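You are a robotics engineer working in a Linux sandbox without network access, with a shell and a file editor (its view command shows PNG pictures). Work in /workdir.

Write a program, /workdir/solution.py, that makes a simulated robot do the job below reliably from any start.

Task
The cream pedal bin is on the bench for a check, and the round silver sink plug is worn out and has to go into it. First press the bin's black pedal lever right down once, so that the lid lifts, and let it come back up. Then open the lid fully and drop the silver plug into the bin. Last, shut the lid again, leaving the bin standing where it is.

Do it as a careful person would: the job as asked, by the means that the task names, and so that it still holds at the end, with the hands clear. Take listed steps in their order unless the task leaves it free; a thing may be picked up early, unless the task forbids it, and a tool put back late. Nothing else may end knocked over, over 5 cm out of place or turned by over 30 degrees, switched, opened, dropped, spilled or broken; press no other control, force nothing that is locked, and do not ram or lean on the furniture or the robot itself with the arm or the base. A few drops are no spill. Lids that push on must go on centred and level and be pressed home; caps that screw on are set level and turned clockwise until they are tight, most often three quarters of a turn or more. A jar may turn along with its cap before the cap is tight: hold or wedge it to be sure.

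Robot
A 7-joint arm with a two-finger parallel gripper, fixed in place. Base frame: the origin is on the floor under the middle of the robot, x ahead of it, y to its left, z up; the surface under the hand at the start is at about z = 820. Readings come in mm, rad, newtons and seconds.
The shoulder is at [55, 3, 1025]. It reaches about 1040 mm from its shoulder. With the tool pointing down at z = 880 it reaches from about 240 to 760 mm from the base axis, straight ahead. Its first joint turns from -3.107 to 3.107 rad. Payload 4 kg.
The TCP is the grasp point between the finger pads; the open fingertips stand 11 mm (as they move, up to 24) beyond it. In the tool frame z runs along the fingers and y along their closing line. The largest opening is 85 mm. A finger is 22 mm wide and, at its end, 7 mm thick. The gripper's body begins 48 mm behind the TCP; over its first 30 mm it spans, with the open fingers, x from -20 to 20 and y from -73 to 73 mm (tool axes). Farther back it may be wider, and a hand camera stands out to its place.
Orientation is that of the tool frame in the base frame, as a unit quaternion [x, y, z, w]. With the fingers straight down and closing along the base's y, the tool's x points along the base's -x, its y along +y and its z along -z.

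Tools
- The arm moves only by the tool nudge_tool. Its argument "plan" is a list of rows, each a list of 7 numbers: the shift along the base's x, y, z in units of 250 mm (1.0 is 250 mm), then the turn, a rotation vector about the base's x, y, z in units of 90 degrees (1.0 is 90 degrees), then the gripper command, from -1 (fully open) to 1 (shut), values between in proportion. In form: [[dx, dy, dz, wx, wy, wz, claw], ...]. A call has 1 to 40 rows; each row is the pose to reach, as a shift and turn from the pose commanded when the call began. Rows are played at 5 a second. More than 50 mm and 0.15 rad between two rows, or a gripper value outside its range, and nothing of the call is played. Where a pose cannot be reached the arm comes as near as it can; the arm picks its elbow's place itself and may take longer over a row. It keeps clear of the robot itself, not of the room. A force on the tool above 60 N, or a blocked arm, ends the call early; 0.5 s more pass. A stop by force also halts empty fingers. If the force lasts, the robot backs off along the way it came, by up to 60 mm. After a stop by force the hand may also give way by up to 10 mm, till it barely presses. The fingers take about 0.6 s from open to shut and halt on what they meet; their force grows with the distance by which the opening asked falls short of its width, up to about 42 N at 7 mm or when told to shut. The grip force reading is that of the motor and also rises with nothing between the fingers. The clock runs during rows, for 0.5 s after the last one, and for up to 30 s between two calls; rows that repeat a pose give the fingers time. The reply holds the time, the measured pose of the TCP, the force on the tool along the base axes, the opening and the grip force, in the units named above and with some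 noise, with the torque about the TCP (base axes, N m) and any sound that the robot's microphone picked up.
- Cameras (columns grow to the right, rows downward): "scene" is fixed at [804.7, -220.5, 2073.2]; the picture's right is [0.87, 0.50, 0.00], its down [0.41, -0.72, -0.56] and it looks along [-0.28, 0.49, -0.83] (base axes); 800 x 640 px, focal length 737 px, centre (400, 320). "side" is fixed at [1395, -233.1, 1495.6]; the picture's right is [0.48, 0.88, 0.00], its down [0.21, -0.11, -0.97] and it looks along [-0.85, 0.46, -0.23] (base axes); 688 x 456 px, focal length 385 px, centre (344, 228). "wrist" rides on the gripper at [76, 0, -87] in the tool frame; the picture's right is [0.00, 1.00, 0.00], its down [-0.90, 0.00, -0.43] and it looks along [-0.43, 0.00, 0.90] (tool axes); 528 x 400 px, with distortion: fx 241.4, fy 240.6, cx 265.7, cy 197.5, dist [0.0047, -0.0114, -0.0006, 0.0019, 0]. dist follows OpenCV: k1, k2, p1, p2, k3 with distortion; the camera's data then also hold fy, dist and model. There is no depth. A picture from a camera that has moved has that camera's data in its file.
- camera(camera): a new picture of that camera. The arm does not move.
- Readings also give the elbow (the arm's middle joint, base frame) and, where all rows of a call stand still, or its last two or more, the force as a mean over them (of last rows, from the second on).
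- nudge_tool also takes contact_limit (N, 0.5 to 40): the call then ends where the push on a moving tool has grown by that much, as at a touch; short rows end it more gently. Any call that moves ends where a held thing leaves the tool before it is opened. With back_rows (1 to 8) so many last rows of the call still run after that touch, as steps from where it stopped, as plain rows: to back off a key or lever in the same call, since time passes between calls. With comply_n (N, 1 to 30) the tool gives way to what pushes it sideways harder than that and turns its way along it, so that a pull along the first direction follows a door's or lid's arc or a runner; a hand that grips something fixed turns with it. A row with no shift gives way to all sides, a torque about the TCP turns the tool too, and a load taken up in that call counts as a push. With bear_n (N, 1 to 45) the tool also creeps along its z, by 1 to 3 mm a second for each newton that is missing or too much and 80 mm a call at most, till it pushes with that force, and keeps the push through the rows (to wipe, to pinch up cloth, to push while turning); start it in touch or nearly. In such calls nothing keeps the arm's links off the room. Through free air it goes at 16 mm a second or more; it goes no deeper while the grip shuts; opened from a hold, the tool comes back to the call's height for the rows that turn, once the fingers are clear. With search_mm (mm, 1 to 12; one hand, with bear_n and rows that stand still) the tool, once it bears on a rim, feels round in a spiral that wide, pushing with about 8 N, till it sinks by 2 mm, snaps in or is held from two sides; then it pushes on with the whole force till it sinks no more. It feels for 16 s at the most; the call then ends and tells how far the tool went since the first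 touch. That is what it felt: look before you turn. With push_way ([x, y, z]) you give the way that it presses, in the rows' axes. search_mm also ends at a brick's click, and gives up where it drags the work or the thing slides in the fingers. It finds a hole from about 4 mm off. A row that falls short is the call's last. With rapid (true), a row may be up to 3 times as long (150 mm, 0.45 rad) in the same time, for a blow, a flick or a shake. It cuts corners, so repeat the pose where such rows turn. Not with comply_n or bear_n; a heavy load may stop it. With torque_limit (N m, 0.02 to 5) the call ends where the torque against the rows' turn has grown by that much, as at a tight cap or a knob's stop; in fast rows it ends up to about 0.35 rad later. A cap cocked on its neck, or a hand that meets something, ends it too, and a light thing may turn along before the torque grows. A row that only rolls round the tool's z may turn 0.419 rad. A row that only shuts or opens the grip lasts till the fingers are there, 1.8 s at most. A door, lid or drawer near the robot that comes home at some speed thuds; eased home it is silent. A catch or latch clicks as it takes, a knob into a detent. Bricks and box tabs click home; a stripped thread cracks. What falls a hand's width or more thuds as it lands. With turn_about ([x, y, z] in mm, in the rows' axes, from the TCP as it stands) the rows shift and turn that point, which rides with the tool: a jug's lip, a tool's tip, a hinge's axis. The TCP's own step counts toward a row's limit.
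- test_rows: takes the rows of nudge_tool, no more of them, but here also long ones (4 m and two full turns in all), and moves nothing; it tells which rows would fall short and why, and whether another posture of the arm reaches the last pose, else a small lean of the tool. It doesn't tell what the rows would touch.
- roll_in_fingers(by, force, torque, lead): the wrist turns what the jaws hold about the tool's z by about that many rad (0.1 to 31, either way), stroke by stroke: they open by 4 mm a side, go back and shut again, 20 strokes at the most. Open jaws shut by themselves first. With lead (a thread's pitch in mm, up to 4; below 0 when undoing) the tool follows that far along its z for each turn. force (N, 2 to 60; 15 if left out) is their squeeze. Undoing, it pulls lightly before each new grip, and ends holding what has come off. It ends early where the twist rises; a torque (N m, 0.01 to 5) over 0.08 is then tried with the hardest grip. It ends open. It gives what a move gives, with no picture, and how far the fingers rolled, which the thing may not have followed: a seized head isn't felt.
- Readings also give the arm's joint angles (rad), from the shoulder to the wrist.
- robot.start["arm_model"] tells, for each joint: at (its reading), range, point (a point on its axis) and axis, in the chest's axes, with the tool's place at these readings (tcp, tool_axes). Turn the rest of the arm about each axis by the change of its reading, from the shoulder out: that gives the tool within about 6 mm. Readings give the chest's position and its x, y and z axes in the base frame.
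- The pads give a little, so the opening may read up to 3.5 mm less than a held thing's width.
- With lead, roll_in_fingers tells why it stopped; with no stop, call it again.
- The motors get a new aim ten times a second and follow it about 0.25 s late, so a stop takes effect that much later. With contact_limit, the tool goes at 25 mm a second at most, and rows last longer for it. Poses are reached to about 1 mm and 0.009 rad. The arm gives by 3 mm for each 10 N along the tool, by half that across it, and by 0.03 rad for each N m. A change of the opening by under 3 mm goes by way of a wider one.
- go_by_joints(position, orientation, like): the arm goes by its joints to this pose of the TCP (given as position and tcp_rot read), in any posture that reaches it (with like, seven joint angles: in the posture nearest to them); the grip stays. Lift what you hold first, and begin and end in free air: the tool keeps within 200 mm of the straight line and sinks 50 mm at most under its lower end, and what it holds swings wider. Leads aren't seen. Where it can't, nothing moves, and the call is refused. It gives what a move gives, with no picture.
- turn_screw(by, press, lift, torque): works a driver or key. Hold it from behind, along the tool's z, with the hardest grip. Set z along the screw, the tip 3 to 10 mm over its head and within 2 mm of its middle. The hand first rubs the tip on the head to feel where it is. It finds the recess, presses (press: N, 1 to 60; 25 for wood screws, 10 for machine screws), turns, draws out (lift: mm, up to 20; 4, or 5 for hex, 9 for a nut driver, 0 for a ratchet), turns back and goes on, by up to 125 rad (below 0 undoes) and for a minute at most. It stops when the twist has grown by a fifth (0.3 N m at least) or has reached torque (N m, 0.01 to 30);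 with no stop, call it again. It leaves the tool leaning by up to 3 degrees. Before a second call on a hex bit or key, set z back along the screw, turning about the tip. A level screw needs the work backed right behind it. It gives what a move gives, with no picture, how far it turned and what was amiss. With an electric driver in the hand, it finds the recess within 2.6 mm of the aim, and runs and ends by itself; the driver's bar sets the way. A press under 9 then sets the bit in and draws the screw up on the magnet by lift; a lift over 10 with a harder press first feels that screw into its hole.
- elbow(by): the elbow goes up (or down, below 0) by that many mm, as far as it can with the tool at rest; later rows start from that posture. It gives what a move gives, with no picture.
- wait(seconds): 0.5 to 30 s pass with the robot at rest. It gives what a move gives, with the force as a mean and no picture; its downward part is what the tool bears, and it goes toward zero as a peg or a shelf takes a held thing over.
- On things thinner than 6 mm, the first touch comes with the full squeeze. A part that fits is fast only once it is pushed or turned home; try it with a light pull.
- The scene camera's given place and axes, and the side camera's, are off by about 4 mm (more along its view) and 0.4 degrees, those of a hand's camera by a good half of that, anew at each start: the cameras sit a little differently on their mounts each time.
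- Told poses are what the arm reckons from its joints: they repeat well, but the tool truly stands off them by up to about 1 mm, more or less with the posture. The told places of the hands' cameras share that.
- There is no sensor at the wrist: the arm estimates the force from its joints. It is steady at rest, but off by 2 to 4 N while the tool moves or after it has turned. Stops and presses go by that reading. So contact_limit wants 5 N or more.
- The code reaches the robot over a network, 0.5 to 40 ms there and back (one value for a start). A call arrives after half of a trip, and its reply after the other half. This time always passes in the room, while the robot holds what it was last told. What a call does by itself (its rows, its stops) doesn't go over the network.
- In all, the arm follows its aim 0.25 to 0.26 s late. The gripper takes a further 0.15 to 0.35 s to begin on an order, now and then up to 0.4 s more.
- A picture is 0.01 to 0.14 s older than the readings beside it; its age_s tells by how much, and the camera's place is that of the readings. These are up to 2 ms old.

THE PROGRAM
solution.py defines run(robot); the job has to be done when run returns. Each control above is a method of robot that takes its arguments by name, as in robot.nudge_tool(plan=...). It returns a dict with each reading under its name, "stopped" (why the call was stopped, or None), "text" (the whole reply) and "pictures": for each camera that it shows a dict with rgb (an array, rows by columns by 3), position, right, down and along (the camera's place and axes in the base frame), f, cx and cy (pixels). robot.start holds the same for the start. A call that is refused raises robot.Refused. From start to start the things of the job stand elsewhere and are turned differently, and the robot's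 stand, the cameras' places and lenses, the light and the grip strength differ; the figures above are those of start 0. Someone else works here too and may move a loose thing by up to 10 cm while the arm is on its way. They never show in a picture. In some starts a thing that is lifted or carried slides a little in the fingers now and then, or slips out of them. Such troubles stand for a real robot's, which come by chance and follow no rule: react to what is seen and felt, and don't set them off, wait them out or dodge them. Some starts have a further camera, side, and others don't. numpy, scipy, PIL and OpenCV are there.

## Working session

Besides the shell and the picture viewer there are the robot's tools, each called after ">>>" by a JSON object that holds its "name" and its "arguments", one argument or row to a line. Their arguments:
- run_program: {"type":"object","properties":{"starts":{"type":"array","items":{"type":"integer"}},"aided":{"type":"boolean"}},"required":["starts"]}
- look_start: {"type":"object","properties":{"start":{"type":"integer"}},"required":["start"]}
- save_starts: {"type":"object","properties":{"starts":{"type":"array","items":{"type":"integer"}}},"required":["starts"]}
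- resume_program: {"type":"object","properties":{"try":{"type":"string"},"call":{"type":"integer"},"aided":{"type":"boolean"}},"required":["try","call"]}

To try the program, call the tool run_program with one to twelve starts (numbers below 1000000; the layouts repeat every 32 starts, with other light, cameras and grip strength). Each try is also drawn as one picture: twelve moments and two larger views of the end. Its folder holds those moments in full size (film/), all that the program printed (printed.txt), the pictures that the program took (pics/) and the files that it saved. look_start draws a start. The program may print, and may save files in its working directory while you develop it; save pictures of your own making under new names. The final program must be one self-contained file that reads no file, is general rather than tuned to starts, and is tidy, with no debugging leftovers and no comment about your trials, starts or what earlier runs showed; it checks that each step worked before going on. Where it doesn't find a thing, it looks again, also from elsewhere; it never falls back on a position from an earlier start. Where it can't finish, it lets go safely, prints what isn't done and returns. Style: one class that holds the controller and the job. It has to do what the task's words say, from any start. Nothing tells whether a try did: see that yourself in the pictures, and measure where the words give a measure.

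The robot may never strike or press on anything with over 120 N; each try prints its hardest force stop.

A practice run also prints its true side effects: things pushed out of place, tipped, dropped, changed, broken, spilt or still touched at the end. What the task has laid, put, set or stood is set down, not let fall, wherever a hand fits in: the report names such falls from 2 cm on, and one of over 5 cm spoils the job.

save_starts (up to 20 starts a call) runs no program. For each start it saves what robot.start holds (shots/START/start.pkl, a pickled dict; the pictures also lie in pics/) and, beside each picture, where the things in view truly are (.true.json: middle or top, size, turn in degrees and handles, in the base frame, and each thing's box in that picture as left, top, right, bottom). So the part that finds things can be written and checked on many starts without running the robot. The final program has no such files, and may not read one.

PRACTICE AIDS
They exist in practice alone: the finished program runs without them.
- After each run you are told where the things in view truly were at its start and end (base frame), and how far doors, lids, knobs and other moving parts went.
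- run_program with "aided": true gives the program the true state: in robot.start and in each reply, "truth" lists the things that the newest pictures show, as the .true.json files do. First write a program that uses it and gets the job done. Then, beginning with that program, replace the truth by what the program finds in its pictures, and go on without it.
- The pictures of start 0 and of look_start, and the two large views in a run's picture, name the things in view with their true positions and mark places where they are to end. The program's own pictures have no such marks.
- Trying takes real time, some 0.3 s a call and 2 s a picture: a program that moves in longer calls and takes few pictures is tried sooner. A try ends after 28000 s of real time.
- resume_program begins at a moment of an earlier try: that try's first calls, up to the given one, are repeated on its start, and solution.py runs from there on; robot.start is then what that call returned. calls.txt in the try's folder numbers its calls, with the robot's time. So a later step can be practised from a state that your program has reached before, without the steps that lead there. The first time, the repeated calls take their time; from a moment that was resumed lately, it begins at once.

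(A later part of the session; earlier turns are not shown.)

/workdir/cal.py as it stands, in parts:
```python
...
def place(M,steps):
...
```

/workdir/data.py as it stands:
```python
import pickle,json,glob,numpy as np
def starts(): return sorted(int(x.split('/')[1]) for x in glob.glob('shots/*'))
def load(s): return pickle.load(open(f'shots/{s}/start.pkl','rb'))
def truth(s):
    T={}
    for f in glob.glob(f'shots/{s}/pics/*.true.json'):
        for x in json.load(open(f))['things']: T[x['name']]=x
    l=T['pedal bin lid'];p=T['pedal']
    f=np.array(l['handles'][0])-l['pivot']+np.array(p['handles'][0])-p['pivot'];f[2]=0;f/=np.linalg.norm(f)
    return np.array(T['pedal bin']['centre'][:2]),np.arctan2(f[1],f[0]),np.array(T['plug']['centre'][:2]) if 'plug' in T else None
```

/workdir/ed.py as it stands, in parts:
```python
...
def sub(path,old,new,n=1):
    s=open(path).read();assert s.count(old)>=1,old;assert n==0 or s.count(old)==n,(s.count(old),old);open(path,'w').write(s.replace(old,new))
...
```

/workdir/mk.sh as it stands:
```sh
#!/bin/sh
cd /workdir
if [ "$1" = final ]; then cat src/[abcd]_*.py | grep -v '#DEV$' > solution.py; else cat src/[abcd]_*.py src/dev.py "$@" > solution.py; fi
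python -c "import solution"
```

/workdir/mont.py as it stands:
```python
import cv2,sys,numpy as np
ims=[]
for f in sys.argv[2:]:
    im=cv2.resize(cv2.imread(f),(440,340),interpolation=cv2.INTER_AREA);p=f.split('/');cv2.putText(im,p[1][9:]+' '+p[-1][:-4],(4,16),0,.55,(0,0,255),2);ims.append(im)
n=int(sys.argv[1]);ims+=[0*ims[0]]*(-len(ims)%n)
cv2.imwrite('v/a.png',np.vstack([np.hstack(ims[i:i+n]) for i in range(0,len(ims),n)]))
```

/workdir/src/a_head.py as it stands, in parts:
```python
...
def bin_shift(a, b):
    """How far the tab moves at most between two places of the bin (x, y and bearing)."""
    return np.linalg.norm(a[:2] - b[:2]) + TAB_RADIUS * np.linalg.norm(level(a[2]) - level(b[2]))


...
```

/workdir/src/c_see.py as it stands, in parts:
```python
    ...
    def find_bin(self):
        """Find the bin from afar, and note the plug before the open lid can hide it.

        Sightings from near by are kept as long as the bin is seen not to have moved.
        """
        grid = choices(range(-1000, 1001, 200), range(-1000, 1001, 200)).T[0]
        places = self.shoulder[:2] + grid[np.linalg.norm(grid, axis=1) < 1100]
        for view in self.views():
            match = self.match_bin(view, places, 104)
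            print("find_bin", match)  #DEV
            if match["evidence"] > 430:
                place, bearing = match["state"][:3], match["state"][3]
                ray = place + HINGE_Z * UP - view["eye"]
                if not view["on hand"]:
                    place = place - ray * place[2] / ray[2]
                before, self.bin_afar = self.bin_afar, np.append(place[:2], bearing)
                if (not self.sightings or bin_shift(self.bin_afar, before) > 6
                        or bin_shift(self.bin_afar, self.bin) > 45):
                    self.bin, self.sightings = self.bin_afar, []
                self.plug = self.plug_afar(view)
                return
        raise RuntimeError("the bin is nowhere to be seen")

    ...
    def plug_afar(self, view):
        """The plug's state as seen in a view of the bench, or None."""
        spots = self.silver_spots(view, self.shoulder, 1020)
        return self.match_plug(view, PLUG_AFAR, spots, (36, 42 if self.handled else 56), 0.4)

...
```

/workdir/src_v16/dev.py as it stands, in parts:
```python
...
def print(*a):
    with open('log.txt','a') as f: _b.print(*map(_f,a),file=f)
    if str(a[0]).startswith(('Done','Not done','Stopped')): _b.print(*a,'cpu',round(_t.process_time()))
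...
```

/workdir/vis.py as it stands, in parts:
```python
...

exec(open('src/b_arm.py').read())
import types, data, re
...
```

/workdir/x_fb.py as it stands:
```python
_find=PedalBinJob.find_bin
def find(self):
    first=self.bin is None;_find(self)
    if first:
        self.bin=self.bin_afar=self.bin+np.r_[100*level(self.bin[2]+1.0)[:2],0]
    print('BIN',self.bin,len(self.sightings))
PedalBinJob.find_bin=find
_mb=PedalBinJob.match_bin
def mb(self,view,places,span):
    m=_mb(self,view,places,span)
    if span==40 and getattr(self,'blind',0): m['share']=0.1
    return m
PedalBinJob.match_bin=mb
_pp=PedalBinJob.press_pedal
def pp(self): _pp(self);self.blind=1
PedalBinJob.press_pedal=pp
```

```bash
cd /workdir && for d in runs/034_*; do echo $d; grep -E '^(BIN|find_bin|check_bin|see_lid|Stopped|NOT|REF)|STOP' $d/log.txt | cut -c1-140; done
```

```text
runs/034_start1079
find_bin ev 1157 len 2330 share 0.70 [525.3, -462.7, 4.9, 150.2, 0.0]
BIN [ 435.26 -512.69    2.62] 0
check_bin ev 34 len 735 share 0.25 [488.8, -470.7, 1.0, 330.2, 0.0]
find_bin ev 1169 len 2399 share 0.69 [525.5, -462.2, 5.7, 150.2, 0.0]
BIN [ 523.92 -466.6     2.62] 0
check_bin ev 494 len 845 share 0.78 [531.4, -467.1, -0.5, 159.7, 0.0]
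check_bin ev 494 len 845 share 0.78 [531.4, -467.1, -0.5, 159.7, 0.0]
check_bin ev 372 len 657 share 0.77 [531.4, -467.1, 0.0, 159.9, 0.0]
check_bin ev 372 len 658 share 0.77 [531.9, -467.6, -1.0, 159.7, 0.0]
see_lid scene 383 ev 1101 len 2254 share 0.69 [525.7, -462.3, 4.8, 159.9, 68.8]
see_lid side 423 ev 1163 len 2358 share 0.69 [529.5, -470.6, -1.4, 160.1, 68.5]
see_lid scene 433 ev 1242 len 2376 share 0.72 [525.7, -462.4, 4.9, 160.4, 0.6]
see_lid side 510 ev 1266 len 2296 share 0.75 [530.8, -466.7, 2.5, 158.8, 0.1]
check_bin ev 416 len 738 share 0.10 [531.0, -463.7, 2.0, 159.4, 0.0]
find_bin ev 1219 len 2376 share 0.71 [525.7, -461.6, 6.5, 160.4, 0.0]
BIN [ 523.91 -466.68    2.8 ] 0
check_bin ev 570 len 967 share 0.10 [529.4, -468.7, 1.0, 159.0, 0.0]
find_bin ev 1223 len 2376 share 0.71 [525.7, -461.6, 6.5, 160.4, 0.0]
BIN [ 523.91 -466.68    2.8 ] 0
check_bin ev 946 len 1807 share 0.10 [528.4, -468.2, 1.0, 159.9, 0.0]
find_bin ev 1221 len 2376 share 0.71 [525.7, -461.6, 6.5, 160.4, 0.0]
BIN [ 523.91 -466.68    2.8 ] 0
check_bin ev 481 len 810 share 0.10 [530.9, -468.2, 0.5, 159.7, 0.0]
find_bin ev 1230 len 2376 share 0.72 [525.7, -461.6, 6.5, 160.4, 0.0]
BIN [ 523.91 -466.68    2.8 ] 0
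check_bin ev 913 len 1845 share 0.10 [527.4, -467.7, 0.0, 159.9, 0.0]
find_bin ev 1222 len 2376 share 0.71 [525.7, -461.6, 6.5, 160.4, 0.0]
BIN [ 523.91 -466.68    2.8 ] 0
Stopped: the bin cannot be made out from near by.
runs/034_start113
find_bin ev 533 len 1912 share 0.48 [712.0, -96.6, 5.5, 468.3, 0.0]
BIN [612.52 -73.04   8.17] 0
check_bin ev -94 len 809 share 0.09 [564.0, -95.5, -1.5, 467.6, 0.0]
find_bin ev 548 len 1927 share 0.48 [711.6, -96.8, 4.6, 467.8, 0.0]
BIN [709.45 -97.93   8.16] 0
check_bin ev 336 len 654 share 0.71 [704.9, -85.4, 0.5, 467.6, 0.0]
check_bin ev 332 len 654 share 0.71 [705.4, -85.4, 0.5, 467.8, 0.0]
see_lid scene 179 ev 636 len 1909 share 0.53 [706.3, -100.1, -19.1, 467.3, 68.2]
see_lid side 301 ev 828 len 2286 share 0.56 [711.1, -85.7, 3.0, 467.8, 68.1]
see_lid scene 77 ev 630 len 1931 share 0.53 [709.9, -96.9, -2.8, 468.3, 2.2]
see_lid side 471 ev 1070 len 2073 share 0.72 [711.8, -82.5, 4.7, 467.3, 0.1]
check_bin ev 555 len 944 share 0.10 [704.4, -85.4, 4.0, 466.4, 0.0]
find_bin ev 547 len 1897 share 0.49 [712.0, -96.6, 5.5, 468.0, 0.0]
BIN [705.45 -85.43   8.16] 1
see_lid wrist 258 ev 260 len 433 share 0.81 [702.9, -89.9, 3.0, 467.8, 93.8]
see_lid scene 208 ev 636 len 2131 share 0.50 [706.3, -98.8, -18.2, 469.2, 95.0]
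   140.6 [461.8, 22.9, 1220.6] F [0.2, -1.9, -1.9] w 0.0 q [-1.23, 0.44, -2.04, 1.47, 0.74, 1.53, -0.75] STOP stopped in row 19: the held th
check_bin ev 408 len 938 share 0.10 [703.9, -90.4, 2.5, 467.8, 94.0]
find_bin ev 689 len 2116 share 0.53 [709.9, -96.1, -0.0, 468.0, 94.0]
BIN [705.45 -85.43   8.16] 1
see_lid wrist 328 ev 533 len 1038 share 0.72 [703.9, -85.9, 3.0, 469.2, 0.3]
see_lid scene 77 ev 607 len 1914 share 0.52 [710.1, -96.5, -0.9, 468.3, 2.0]
runs/034_start3026
find_bin ev 1227 len 2264 share 0.74 [623.4, 126.2, -1.6, 147.0, 0.0]
BIN [533.46  86.11   2.57] 0
check_bin ev 4 len 848 share 0.20 [601.5, 134.1, 0.0, 142.8, 0.0]
find_bin ev 1223 len 2264 share 0.74 [623.4, 126.2, -1.6, 147.0, 0.0]
BIN [624.61 127.23   2.57] 0
check_bin ev 464 len 910 share 0.71 [638.6, 127.2, 1.5, 147.2, 0.0]
check_bin ev 462 len 910 share 0.71 [638.6, 127.2, 1.5, 147.0, 0.0]
see_lid scene 374 ev 1019 len 2195 share 0.66 [623.7, 126.4, -2.3, 146.3, 68.9]
see_lid side 408 ev 982 len 1977 share 0.70 [640.1, 124.9, 5.7, 146.3, 68.4]
see_lid scene 471 ev 1225 len 2265 share 0.74 [622.3, 125.3, -4.7, 147.2, 0.7]
see_lid side 494 ev 972 len 1693 share 0.77 [635.6, 130.2, 9.9, 144.2, 0.3]
check_bin ev 647 len 1333 share 0.10 [638.1, 125.2, 3.0, 146.8, 0.0]
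find_bin ev 1216 len 2264 share 0.74 [623.4, 126.2, -1.6, 147.0, 0.0]
BIN [638.61 127.23   2.57] 1
see_lid wrist 224 ev 222 len 400 share 0.76 [638.1, 123.7, 2.5, 147.0, 94.3]
see_lid scene 393 ev 1149 len 2474 share 0.66 [623.8, 126.8, -1.5, 146.8, 94.7]
check_bin ev 518 len 998 share 0.10 [639.1, 121.7, 0.5, 147.5, 94.0]
find_bin ev 1018 len 2449 share 0.62 [625.4, 127.5, 0.7, 146.3, 94.0]
BIN [638.61 127.23   2.57] 1
see_lid wrist 358 ev 494 len 1122 share 0.64 [637.6, 125.2, 2.5, 144.7, 0.0]
see_lid scene 467 ev 1217 len 2265 share 0.74 [622.3, 125.3, -4.7, 147.2, 0.7]
runs/034_start74
find_bin ev 1163 len 2108 share 0.75 [750.3, -4.9, 4.0, 225.2, 0.0]
BIN [ 774.75 -100.24    3.93] 0
check_bin ev -95 len 786 share 0.08 [814.2, -52.7, 0.0, 224.8, 0.0]
find_bin ev 1055 len 1887 share 0.76 [750.3, -4.9, 4.0, 225.2, 0.0]
BIN [753.05  -2.63   3.93] 0
check_bin ev 381 len 695 share 0.75 [745.6, 10.9, 1.0, 225.7, 0.0]
check_bin ev 378 len 705 share 0.74 [746.1, 10.9, 1.0, 225.2, 0.0]
see_lid scene 303 ev 784 len 1909 share 0.61 [750.6, -4.3, 3.1, 225.5, 67.4]
see_lid side 337 ev 967 len 2272 share 0.63 [743.6, 11.2, -0.6, 224.8, 68.8]
see_lid scene 598 ev 878 len 1531 share 0.77 [751.6, -3.9, 1.6, 225.2, 0.7]
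see_lid side 509 ev 1130 len 2051 share 0.75 [743.0, 8.5, 1.8, 225.7, 0.3]
check_bin ev 581 len 964 share 0.10 [743.1, 11.9, 0.5, 225.5, 0.0]
find_bin ev 860 len 1461 share 0.79 [751.2, -3.7, 2.4, 225.5, 0.0]
BIN [746.05  10.87   3.93] 1
see_lid wrist 156 ev 161 len 255 share 0.83 [747.6, 19.4, 0.0, 224.5, 92.1]
see_lid scene 257 ev 766 len 1721 share 0.64 [751.5, -4.0, 0.8, 225.2, 93.9]
   137.7 [546.3, 217.0, 1198.2] F [1.5, -1.3, 2.0] w 0.0 q [0.71, 0.15, 0.19, 1.37, 0.23, 1.11, -0.41] STOP stopped in row 18: the held thin
   159.6 [527.8, 274.2, 926.1] F [1.05, -0.2, -0.52] w 0.0 q [0.52, 0.65, -0.01, 1.33, 0.01, 1.16, -0.0] STOP stopped in row 8: the held thi
check_bin ev 353 len 980 share 0.10 [743.1, 11.4, -2.0, 225.5, 94.0]
find_bin ev 1079 len 2411 share 0.65 [751.6, -3.8, 1.5, 225.5, 94.0]
BIN [746.05  10.87   3.93] 1
see_lid wrist 383 ev 575 len 1097 share 0.72 [742.6, 11.4, 0.5, 228.0, 0.1]
see_lid scene 575 ev 960 len 1627 share 0.79 [751.1, -3.9, 1.6, 225.2, 0.8]
```

```bash
cd /workdir && python - <<'EOF'
from ed import *
sub('src/c_see.py','''                before, self.bin_afar = self.bin_afar, np.append(place[:2], bearing)
                if (not self.sightings or bin_shift(self.bin_afar, before) > 6
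                        or bin_shift(self.bin_afar, self.bin) > 45):
                    self.bin, self.sightings = self.bin_afar, []
                self.plug = self.plug_afar(view)
''','''                found = np.append(place[:2], bearing)
                if (not self.sightings or bin_shift(found, self.bin) > 45
                        or bin_shift(found, np.append(self.place_afar, self.bin[2])) > 9):
                    self.bin, self.sightings = found, []
                self.place_afar, self.plug = place[:2], self.plug_afar(view)
''')
sub('src/b_arm.py','self.bin_afar','self.place_afar')
EOF
sed -i 's/self.bin=self.bin_afar=/self.bin=/' x_fb.py; sh mk.sh x_fb.py
```

```text
(no output)
```

>>> {"name": "run_program", "arguments": {
  "starts": [1079],
  "aided": true
}}

```text
start 1079: the program ran to its end; ended at 199 s after 86 calls; force stops 0; side effects: none; picture: runs/035_start1079/film.png
truly, at the start (base frame, mm): pedal middle [388.0, -413.0, 859.0], turned to -0.0 degrees (shut 0.0, open 6.0); pedal bin lid middle [528.0, -465.0, 1183.0], turned to -0.0 degrees (shut 0.0, open 94.0); plug middle [751.0, -314.0, 833.0], turned -34.0 degrees; pedal bin middle [529.0, -465.0, 992.0], turned -110.0 degrees
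truly, at the end (base frame, mm): pedal middle [388.0, -414.0, 859.0], turned to -0.0 degrees (shut 0.0, open 6.0); pedal bin lid middle [528.0, -465.0, 1183.0], turned to -0.0 degrees (shut 0.0, open 94.0); plug middle [526.0, -464.0, 857.0], turned -45.0 degrees; pedal bin middle [529.0, -465.0, 992.0], turned -110.0 degrees
truly, parts that move: pedal turns from 0 (shut) to 6 (open) degrees: -0 at the start, -0 to 6.5 on the way, -0 at the end; pedal bin lid turns from 0 (shut) to 94 (open) degrees: -0 at the start, -0 to 94 on the way, -0 at the end; spares drawer slides from 0 (shut) to 340 (open) mm: 0 at the start, 0 to 0 on the way, 0 at the end; tool drawer slides from 0 (shut) to 340 (open) mm: 0 at the start, 0 to 0 on the way, 0 at the end; check scale tare button slides from 0 (shut) to 2 (open) mm: -0 at the start, -0 to -0 on the way, -0 at the end
Done. cpu 54
```

```bash
cd /workdir && sh mk.sh final && awk 'length>100' solution.py | wc -l; grep -nE 'DEV|truth|open\(|pickle|washed' solution.py; cp solution.py final_v17.py; rm -rf src_v17; cp -r src src_v17
```

```text
0
```

>>> {"name": "run_program", "arguments": {
  "starts": [3026,4000,4003,4006,4009,4012,4015,4018,4021,4024,4027,4030],
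  "aided": false
}}

```text
start 3026: the program ran to its end; ended at 157 s after 71 calls; force stops 0; side effects: none; picture: runs/036_start3026/film.png
truly, at the start (base frame, mm): pedal middle [512.0, 207.0, 859.0], turned to -0.0 degrees (shut 0.0, open 6.0); pedal bin lid middle [637.0, 126.0, 1183.0], turned to -0.0 degrees (shut 0.0, open 94.0); plug middle [443.0, 480.0, 833.0], turned -140.0 degrees; pedal bin middle [638.0, 125.0, 992.0], turned -123.0 degrees; weed killer sachet middle [580.0, -240.0, 823.0], turned 13.0 degrees
truly, at the end (base frame, mm): pedal middle [513.0, 207.0, 859.0], turned to -0.0 degrees (shut 0.0, open 6.0); pedal bin lid middle [637.0, 126.0, 1183.0], turned to -0.0 degrees (shut 0.0, open 94.0); plug middle [633.0, 123.0, 857.0], turned -172.0 degrees; pedal bin middle [638.0, 125.0, 992.0], turned -123.0 degrees
truly, parts that move: pedal turns from 0 (shut) to 6 (open) degrees: -0 at the start, -0 to 6.5 on the way, -0 at the end; pedal bin lid turns from 0 (shut) to 94 (open) degrees: -0 at the start, -0 to 94 on the way, -0 at the end; spares drawer slides from 0 (shut) to 340 (open) mm: 0 at the start, 0 to 0 on the way, 0 at the end; check scale tare button slides from 0 (shut) to 2 (open) mm: -0 at the start, -0 to -0 on the way, -0 at the end
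Done.

start 4000: the program ran to its end; ended at 190 s after 90 calls; force stops 0; side effects: none; picture: runs/036_start4000/film.png
truly, at the start (base frame, mm): pedal middle [663.0, 73.0, 859.0], turned to -0.0 degrees (shut 0.0, open 6.0); pedal bin lid middle [681.0, 221.0, 1183.0], turned to -0.0 degrees (shut 0.0, open 94.0); plug middle [502.0, 639.0, 833.0], turned -146.0 degrees; pedal bin middle [681.0, 222.0, 992.0], turned -7.0 degrees; weed killer sachet middle [655.0, -109.0, 823.0], turned 13.0 degrees; sponge middle [650.0, -234.0, 836.0]
truly, at the end (base frame, mm): pedal middle [663.0, 73.0, 859.0], turned to -0.0 degrees (shut 0.0, open 6.0); pedal bin lid middle [681.0, 221.0, 1183.0], turned to -0.0 degrees (shut 0.0, open 94.0); plug middle [681.0, 218.0, 857.0], turned 166.0 degrees; pedal bin middle [681.0, 222.0, 992.0], turned -7.0 degrees
truly, parts that move: pedal turns from 0 (shut) to 6 (open) degrees: -0 at the start, -0 to 6.5 on the way, -0 at the end; pedal bin lid turns from 0 (shut) to 94 (open) degrees: -0 at the start, -0 to 94 on the way, -0 at the end; spares drawer slides from 0 (shut) to 340 (open) mm: 0 at the start, 0 to 0 on the way, 0 at the end; tool drawer slides from 0 (shut) to 340 (open) mm: 0 at the start, 0 to 0 on the way, 0 at the end; emergency stop slides from 0 (shut) to 8 (open) mm: 0 at the start, 0 to 0 on the way, 0 at the end; belt stop button slides from 0 (shut) to 4 (open) mm: -0 at the start, -0 to -0 on the way, -0 at the end; check scale tare button slides from 0 (shut) to 2 (open) mm: -0 at the start, -0 to -0 on the way, -0 at the end; count reset button slides from 0 (shut) to 4 (open) mm: -0 at the start, -0 to -0 on the way, -0 at the end
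Done.

start 4003: the program ran to its end; ended at 164 s after 74 calls; force stops 0; side effects: none; picture: runs/036_start4003/film.png
truly, at the start (base frame, mm): pedal middle [774.0, -33.0, 859.0], turned to -0.0 degrees (shut 0.0, open 6.0); pedal bin lid middle [802.0, -179.0, 1183.0], turned to -0.0 degrees (shut 0.0, open 94.0); plug middle [455.0, 154.0, 833.0], turned -93.0 degrees; pedal bin middle [802.0, -180.0, 992.0], turned -169.0 degrees
truly, at the end (base frame, mm): pedal middle [775.0, -33.0, 859.0], turned to -0.0 degrees (shut 0.0, open 6.0); pedal bin lid middle [802.0, -179.0, 1183.0], turned to -0.0 degrees (shut 0.0, open 94.0); plug middle [800.0, -180.0, 857.0], turned -120.0 degrees; pedal bin middle [802.0, -180.0, 992.0], turned -169.0 degrees
truly, parts that move: pedal turns from 0 (shut) to 6 (open) degrees: -0 at the start, -0 to 6.5 on the way, -0 at the end; pedal bin lid turns from 0 (shut) to 94 (open) degrees: -0 at the start, -0 to 94 on the way, -0 at the end; spares drawer slides from 0 (shut) to 340 (open) mm: 0 at the start, 0 to 0 on the way, 0 at the end; check scale tare button slides from 0 (shut) to 2 (open) mm: -0 at the start, -0 to -0 on the way, -0 at the end; emergency stop slides from 0 (shut) to 8 (open) mm: 0 at the start, 0 to 0 on the way, 0 at the end; belt stop button slides from 0 (shut) to 4 (open) mm: -0 at the start, -0 to -0 on the way, -0 at the end; belt start button slides from 0 (shut) to 4 (open) mm: -0 at the start, -0 to -0 on the way, -0 at the end
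Done.

start 4006: the program ran to its end; ended at 159 s after 72 calls; force stops 0; side effects: none; picture: runs/036_start4006/film.png
truly, at the start (base frame, mm): pedal middle [625.0, -12.0, 859.0], turned to -0.0 degrees (shut 0.0, open 6.0); pedal bin lid middle [763.0, -69.0, 1183.0], turned to -0.0 degrees (shut 0.0, open 94.0); plug middle [376.0, 269.0, 833.0], turned -33.0 degrees; pedal bin middle [764.0, -69.0, 992.0], turned -112.0 degrees
truly, at the end (base frame, mm): pedal middle [626.0, -12.0, 859.0], turned to -0.0 degrees (shut 0.0, open 6.0); pedal bin lid middle [763.0, -69.0, 1183.0], turned to -0.0 degrees (shut 0.0, open 94.0); plug middle [763.0, -69.0, 857.0], turned -76.0 degrees; pedal bin middle [764.0, -69.0, 992.0], turned -112.0 degrees
truly, parts that move: pedal turns from 0 (shut) to 6 (open) degrees: -0 at the start, -0 to 6.5 on the way, -0 at the end; pedal bin lid turns from 0 (shut) to 94 (open) degrees: -0 at the start, -0 to 94 on the way, -0 at the end; spares drawer slides from 0 (shut) to 340 (open) mm: 0 at the start, 0 to 0 on the way, 0 at the end; check scale tare button slides from 0 (shut) to 2 (open) mm: -0 at the start, -0 to -0 on the way, -0 at the end
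Done.

start 4009: the program ran to its end; ended at 163 s after 72 calls; force stops 0; side effects: none; picture: runs/036_start4009/film.png
truly, at the start (base frame, mm): pedal middle [671.0, 41.0, 859.0], turned to -0.0 degrees (shut 0.0, open 6.0); pedal bin lid middle [728.0, 179.0, 1183.0], turned to -0.0 degrees (shut 0.0, open 94.0); plug middle [393.0, 136.0, 833.0], turned 30.0 degrees; pedal bin middle [728.0, 180.0, 992.0], turned -22.0 degrees; spares drawer middle [512.0, 168.0, 701.0], slid to 0.0 (shut 0.0, open 340.0)
truly, at the end (base frame, mm): pedal middle [671.0, 41.0, 859.0], turned to -0.0 degrees (shut 0.0, open 6.0); pedal bin lid middle [728.0, 179.0, 1183.0], turned to -0.0 degrees (shut 0.0, open 94.0); plug middle [723.0, 184.0, 857.0], turned 13.0 degrees; pedal bin middle [728.0, 180.0, 992.0], turned -22.0 degrees
truly, parts that move: pedal turns from 0 (shut) to 6 (open) degrees: -0 at the start, -0 to 6.5 on the way, -0 at the end; pedal bin lid turns from 0 (shut) to 94 (open) degrees: -0 at the start, -0 to 94 on the way, -0 at the end; spares drawer slides from 0 (shut) to 340 (open) mm: 0 at the start, 0 to 0 on the way, 0 at the end; tool drawer slides from 0 (shut) to 340 (open) mm: 0 at the start, 0 to 0 on the way, 0 at the end
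Done.

start 4012: the program ran to its end; ended at 154 s after 72 calls; force stops 0; side effects: none; picture: runs/036_start4012/film.png
truly, at the start (base frame, mm): pedal middle [621.0, -169.0, 859.0], turned to -0.0 degrees (shut 0.0, open 6.0); pedal bin lid middle [652.0, -315.0, 1183.0], turned to -0.0 degrees (shut 0.0, open 94.0); plug middle [788.0, 119.0, 833.0], turned -163.0 degrees; pedal bin middle [653.0, -316.0, 992.0], turned -168.0 degrees
truly, at the end (base frame, mm): pedal middle [622.0, -169.0, 859.0], turned to -0.0 degrees (shut 0.0, open 6.0); pedal bin lid middle [652.0, -315.0, 1183.0], turned to -0.0 degrees (shut 0.0, open 94.0); plug middle [653.0, -317.0, 857.0], turned 147.0 degrees; pedal bin middle [653.0, -316.0, 992.0], turned -168.0 degrees
truly, parts that move: pedal turns from 0 (shut) to 6 (open) degrees: -0 at the start, -0 to 6.5 on the way, -0 at the end; pedal bin lid turns from 0 (shut) to 94 (open) degrees: -0 at the start, -0 to 94 on the way, -0 at the end; spares drawer slides from 0 (shut) to 340 (open) mm: 0 at the start, 0 to 0 on the way, 0 at the end; tool drawer slides from 0 (shut) to 340 (open) mm: 0 at the start, 0 to 0 on the way, 0 at the end; check scale tare button slides from 0 (shut) to 2 (open) mm: -0 at the start, -0 to -0 on the way, -0 at the end
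Done.

start 4015: the program ran to its end; ended at 159 s after 73 calls; force stops 0; side effects: none; picture: runs/036_start4015/film.png
truly, at the start (base frame, mm): pedal middle [705.0, -274.0, 859.0], turned to -0.0 degrees (shut 0.0, open 6.0); pedal bin lid middle [793.0, -154.0, 1183.0], turned to -0.0 degrees (shut 0.0, open 94.0); plug middle [667.0, 221.0, 833.0], turned 168.0 degrees; pedal bin middle [794.0, -153.0, 992.0], turned -36.0 degrees
truly, at the end (base frame, mm): pedal middle [705.0, -274.0, 859.0], turned to -0.0 degrees (shut 0.0, open 6.0); pedal bin lid middle [794.0, -154.0, 1183.0], turned to -0.0 degrees (shut 0.0, open 94.0); pedal bin middle [794.0, -153.0, 992.0], turned -36.0 degrees
truly, parts that move: pedal turns from 0 (shut) to 6 (open) degrees: -0 at the start, -0 to 6.5 on the way, -0 at the end; pedal bin lid turns from 0 (shut) to 94 (open) degrees: -0 at the start, -0 to 94 on the way, -0 at the end; tool drawer slides from 0 (shut) to 340 (open) mm: 0 at the start, 0 to 0 on the way, 0 at the end; spares drawer slides from 0 (shut) to 340 (open) mm: 0 at the start, 0 to 0 on the way, 0 at the end; check scale tare button slides from 0 (shut) to 2 (open) mm: -0 at the start, -0 to -0 on the way, -0 at the end
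Done.

start 4018: the program ran to its end; ended at 155 s after 71 calls; force stops 0; side effects: none; picture: runs/036_start4018/film.png
truly, at the start (base frame, mm): pedal middle [512.0, 207.0, 859.0], turned to -0.0 degrees (shut 0.0, open 6.0); pedal bin lid middle [637.0, 126.0, 1183.0], turned to -0.0 degrees (shut 0.0, open 94.0); plug middle [443.0, 480.0, 833.0], turned -140.0 degrees; pedal bin middle [638.0, 125.0, 992.0], turned -123.0 degrees; weed killer sachet middle [580.0, -240.0, 823.0], turned 13.0 degrees
truly, at the end (base frame, mm): pedal middle [513.0, 207.0, 859.0], turned to -0.0 degrees (shut 0.0, open 6.0); pedal bin lid middle [637.0, 126.0, 1183.0], turned to -0.0 degrees (shut 0.0, open 94.0); plug middle [637.0, 120.0, 857.0], turned -172.0 degrees; pedal bin middle [638.0, 125.0, 992.0], turned -123.0 degrees
truly, parts that move: pedal turns from 0 (shut) to 6 (open) degrees: -0 at the start, -0 to 6.5 on the way, -0 at the end; pedal bin lid turns from 0 (shut) to 94 (open) degrees: -0 at the start, -0 to 94 on the way, -0 at the end; spares drawer slides from 0 (shut) to 340 (open) mm: 0 at the start, 0 to 0 on the way, 0 at the end; check scale tare button slides from 0 (shut) to 2 (open) mm: -0 at the start, -0 to -0 on the way, -0 at the end
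Done.

start 4021: the program ran to its end; ended at 174 s after 74 calls; force stops 0; side effects: none; picture: runs/036_start4021/film.png
truly, at the start (base frame, mm): pedal middle [425.0, -222.0, 859.0], turned to -0.0 degrees (shut 0.0, open 6.0); pedal bin lid middle [516.0, -340.0, 1183.0], turned to -0.0 degrees (shut 0.0, open 94.0); plug middle [656.0, 31.0, 833.0], turned -94.0 degrees; pedal bin middle [516.0, -341.0, 992.0], turned -142.0 degrees
truly, at the end (base frame, mm): pedal middle [425.0, -222.0, 859.0], turned to -0.0 degrees (shut 0.0, open 6.0); pedal bin lid middle [516.0, -340.0, 1183.0], turned to -0.0 degrees (shut 0.0, open 94.0); plug middle [515.0, -338.0, 857.0], turned -148.0 degrees; pedal bin middle [516.0, -341.0, 992.0], turned -142.0 degrees
truly, parts that move: pedal turns from 0 (shut) to 6 (open) degrees: -0 at the start, -0 to 6.5 on the way, -0 at the end; pedal bin lid turns from 0 (shut) to 94 (open) degrees: -0 at the start, -0 to 94 on the way, -0 at the end; spares drawer slides from 0 (shut) to 340 (open) mm: 0 at the start, 0 to 0 on the way, 0 at the end; check scale tare button slides from 0 (shut) to 2 (open) mm: -0 at the start, -0 to -0 on the way, -0 at the end; emergency stop slides from 0 (shut) to 8 (open) mm: 0 at the start, 0 to 0 on the way, 0 at the end
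Done.

start 4024: the program ran to its end; ended at 161 s after 72 calls; force stops 0; side effects: none; picture: runs/036_start4024/film.png
truly, at the start (base frame, mm): pedal middle [639.0, -38.0, 859.0], turned to -0.0 degrees (shut 0.0, open 6.0); pedal bin lid middle [780.0, -87.0, 1183.0], turned to -0.0 degrees (shut 0.0, open 94.0); plug middle [641.0, 202.0, 833.0], turned 99.0 degrees; pedal bin middle [781.0, -87.0, 992.0], turned -109.0 degrees
truly, at the end (base frame, mm): pedal middle [639.0, -38.0, 859.0], turned to -0.0 degrees (shut 0.0, open 6.0); pedal bin lid middle [780.0, -87.0, 1183.0], turned to -0.0 degrees (shut 0.0, open 94.0); plug middle [778.0, -81.0, 857.0], turned 60.0 degrees; pedal bin middle [781.0, -87.0, 992.0], turned -109.0 degrees
truly, parts that move: pedal turns from 0 (shut) to 6 (open) degrees: -0 at the start, -0 to 6.5 on the way, -0 at the end; pedal bin lid turns from 0 (shut) to 94 (open) degrees: -0 at the start, -0 to 94 on the way, -0 at the end; spares drawer slides from 0 (shut) to 340 (open) mm: 0 at the start, 0 to 0 on the way, 0 at the end; check scale tare button slides from 0 (shut) to 2 (open) mm: -0 at the start, -0 to -0 on the way, -0 at the end
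Done.

start 4027: the program ran to its end; ended at 168 s after 72 calls; force stops 0; side effects: none; picture: runs/036_start4027/film.png
truly, at the start (base frame, mm): pedal middle [559.0, 36.0, 859.0], turned to -0.0 degrees (shut 0.0, open 6.0); pedal bin lid middle [704.0, 71.0, 1183.0], turned to -0.0 degrees (shut 0.0, open 94.0); plug middle [264.0, 365.0, 833.0], turned 153.0 degrees; pedal bin middle [705.0, 71.0, 992.0], turned -76.0 degrees; check scale tare button middle [614.0, 275.0, 839.0], slid to -0.0 (shut 0.0, open 2.0); check scale middle [700.0, 330.0, 829.0], turned -90.0 degrees
truly, at the end (base frame, mm): pedal middle [559.0, 36.0, 859.0], turned to -0.0 degrees (shut 0.0, open 6.0); pedal bin lid middle [704.0, 71.0, 1183.0], turned to -0.0 degrees (shut 0.0, open 94.0); plug middle [704.0, 71.0, 857.0], turned 120.0 degrees; pedal bin middle [705.0, 71.0, 992.0], turned -77.0 degrees
truly, parts that move: pedal turns from 0 (shut) to 6 (open) degrees: -0 at the start, -0 to 6.5 on the way, -0 at the end; pedal bin lid turns from 0 (shut) to 94 (open) degrees: -0 at the start, -0 to 94 on the way, -0 at the end; check scale tare button slides from 0 (shut) to 2 (open) mm: -0 at the start, -0 to -0 on the way, -0 at the end; emergency stop slides from 0 (shut) to 8 (open) mm: 0 at the start, 0 to 0 on the way, 0 at the end
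Done.

start 4030: the program ran to its end; ended at 169 s after 74 calls; force stops 0; side effects: none; picture: runs/036_start4030/film.png
truly, at the start (base frame, mm): pedal middle [429.0, -421.0, 859.0], turned to -0.0 degrees (shut 0.0, open 6.0); pedal bin lid middle [578.0, -424.0, 1183.0], turned to -0.0 degrees (shut 0.0, open 94.0); plug middle [551.0, -110.0, 833.0], turned -9.0 degrees; pedal bin middle [579.0, -424.0, 992.0], turned -91.0 degrees
truly, at the end (base frame, mm): pedal middle [429.0, -421.0, 859.0], turned to -0.0 degrees (shut 0.0, open 6.0); pedal bin lid middle [578.0, -424.0, 1183.0], turned to -0.0 degrees (shut 0.0, open 94.0); plug middle [636.0, -381.0, 857.0], turned -34.0 degrees; pedal bin middle [579.0, -424.0, 992.0], turned -91.0 degrees
truly, parts that move: pedal turns from 0 (shut) to 6 (open) degrees: -0 at the start, -0 to 6.5 on the way, -0 at the end; pedal bin lid turns from 0 (shut) to 94 (open) degrees: -0 at the start, -0 to 94 on the way, -0 at the end; spares drawer slides from 0 (shut) to 340 (open) mm: 0 at the start, 0 to 0 on the way, 0 at the end; tool drawer slides from 0 (shut) to 340 (open) mm: 0 at the start, 0 to 0 on the way, 0 at the end
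Done.
```

```bash
cd /workdir && python - <<'EOF'
import data,glob,cv2,numpy as np
tried={int(d.split('start')[1]) for d in glob.glob('runs/*_start*') if d.split('start')[1].isdigit()}
R=[]
for s in data.starts():
    if s<1000 or s in tried: continue
    r=[s]
    for c in('wrist','scene'):
        im=cv2.imread(f'shots/{s}/pics/000_{c}.png').astype(float);m=im[:250].mean((0,1))
        r+=[m.mean(),np.log(m[2]/m[0]),cv2.Laplacian(im.mean(2),-1).std()/m.mean(),(im.max(2)>250).mean()]
    R.append(r)
R=np.array(R)
for k,n in enumerate('wbright wcast wsharp wclip sbright scast ssharp sclip'.split(),1):
    o=R[np.argsort(R[:,k])];print(n,[(int(r[0]),round(float(r[k]),2)) for r in o[[0,1,-3,-2,-1]]])
EOF
for s in 036_start4015 032_start3029 033_start3039; do ls runs/$s/film | tr '\n' ' '; ls runs/$s/pics | grep wrist.png | tail -2 | head -1; done
python mont.py 3 $(for s in 036_start4015 032_start3029 033_start3039; do ls runs/$s/film/0[89]*; ls runs/$s/pics/*wrist.png | tail -2 | head -1; done)
```

```text
wbright [(1004, 101.08), (1064, 108.95), (1039, 186.44), (1105, 190.06), (1093, 192.54)]
wcast [(1092, -0.26), (1110, -0.24), (1101, 0.15), (1118, 0.16), (1027, 0.18)]
wsharp [(1039, 0.03), (1007, 0.04), (1063, 0.18), (1074, 0.19), (1023, 0.2)]
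wclip [(1000, 0.0), (1003, 0.0), (1042, 0.07), (1093, 0.1), (1008, 0.1)]
sbright [(1056, 101.62), (1043, 104.59), (1015, 179.82), (1044, 180.64), (1013, 197.81)]
scast [(1105, -0.16), (1104, -0.12), (1024, 0.22), (1052, 0.23), (1103, 0.26)]
ssharp [(1084, 0.11), (1100, 0.11), (1087, 0.43), (1059, 0.46), (1113, 0.46)]
sclip [(1003, 0.0), (1101, 0.0), (1075, 0.16), (1034, 0.17), (1015, 0.19)]
00_0s.png 01_9s.png 02_27s.png 03_38s.png 04_49s.png 05_64s.png 06_82s.png 07_96s.png 08_109s.png 09_126s.png 10_153s.png 11_159s.png 081_wrist.png
00_0s.png 01_9s.png 02_31s.png 03_40s.png 04_53s.png 05_67s.png 06_87s.png 07_94s.png 08_114s.png 09_129s.png 10_159s.png 11_171s.png 087_wrist.png
00_0s.png 01_10s.png 02_32s.png 03_41s.png 04_54s.png 05_69s.png 06_89s.png 07_96s.png 08_117s.png 09_136s.png 10_163s.png 11_174s.png 083_wrist.png
```

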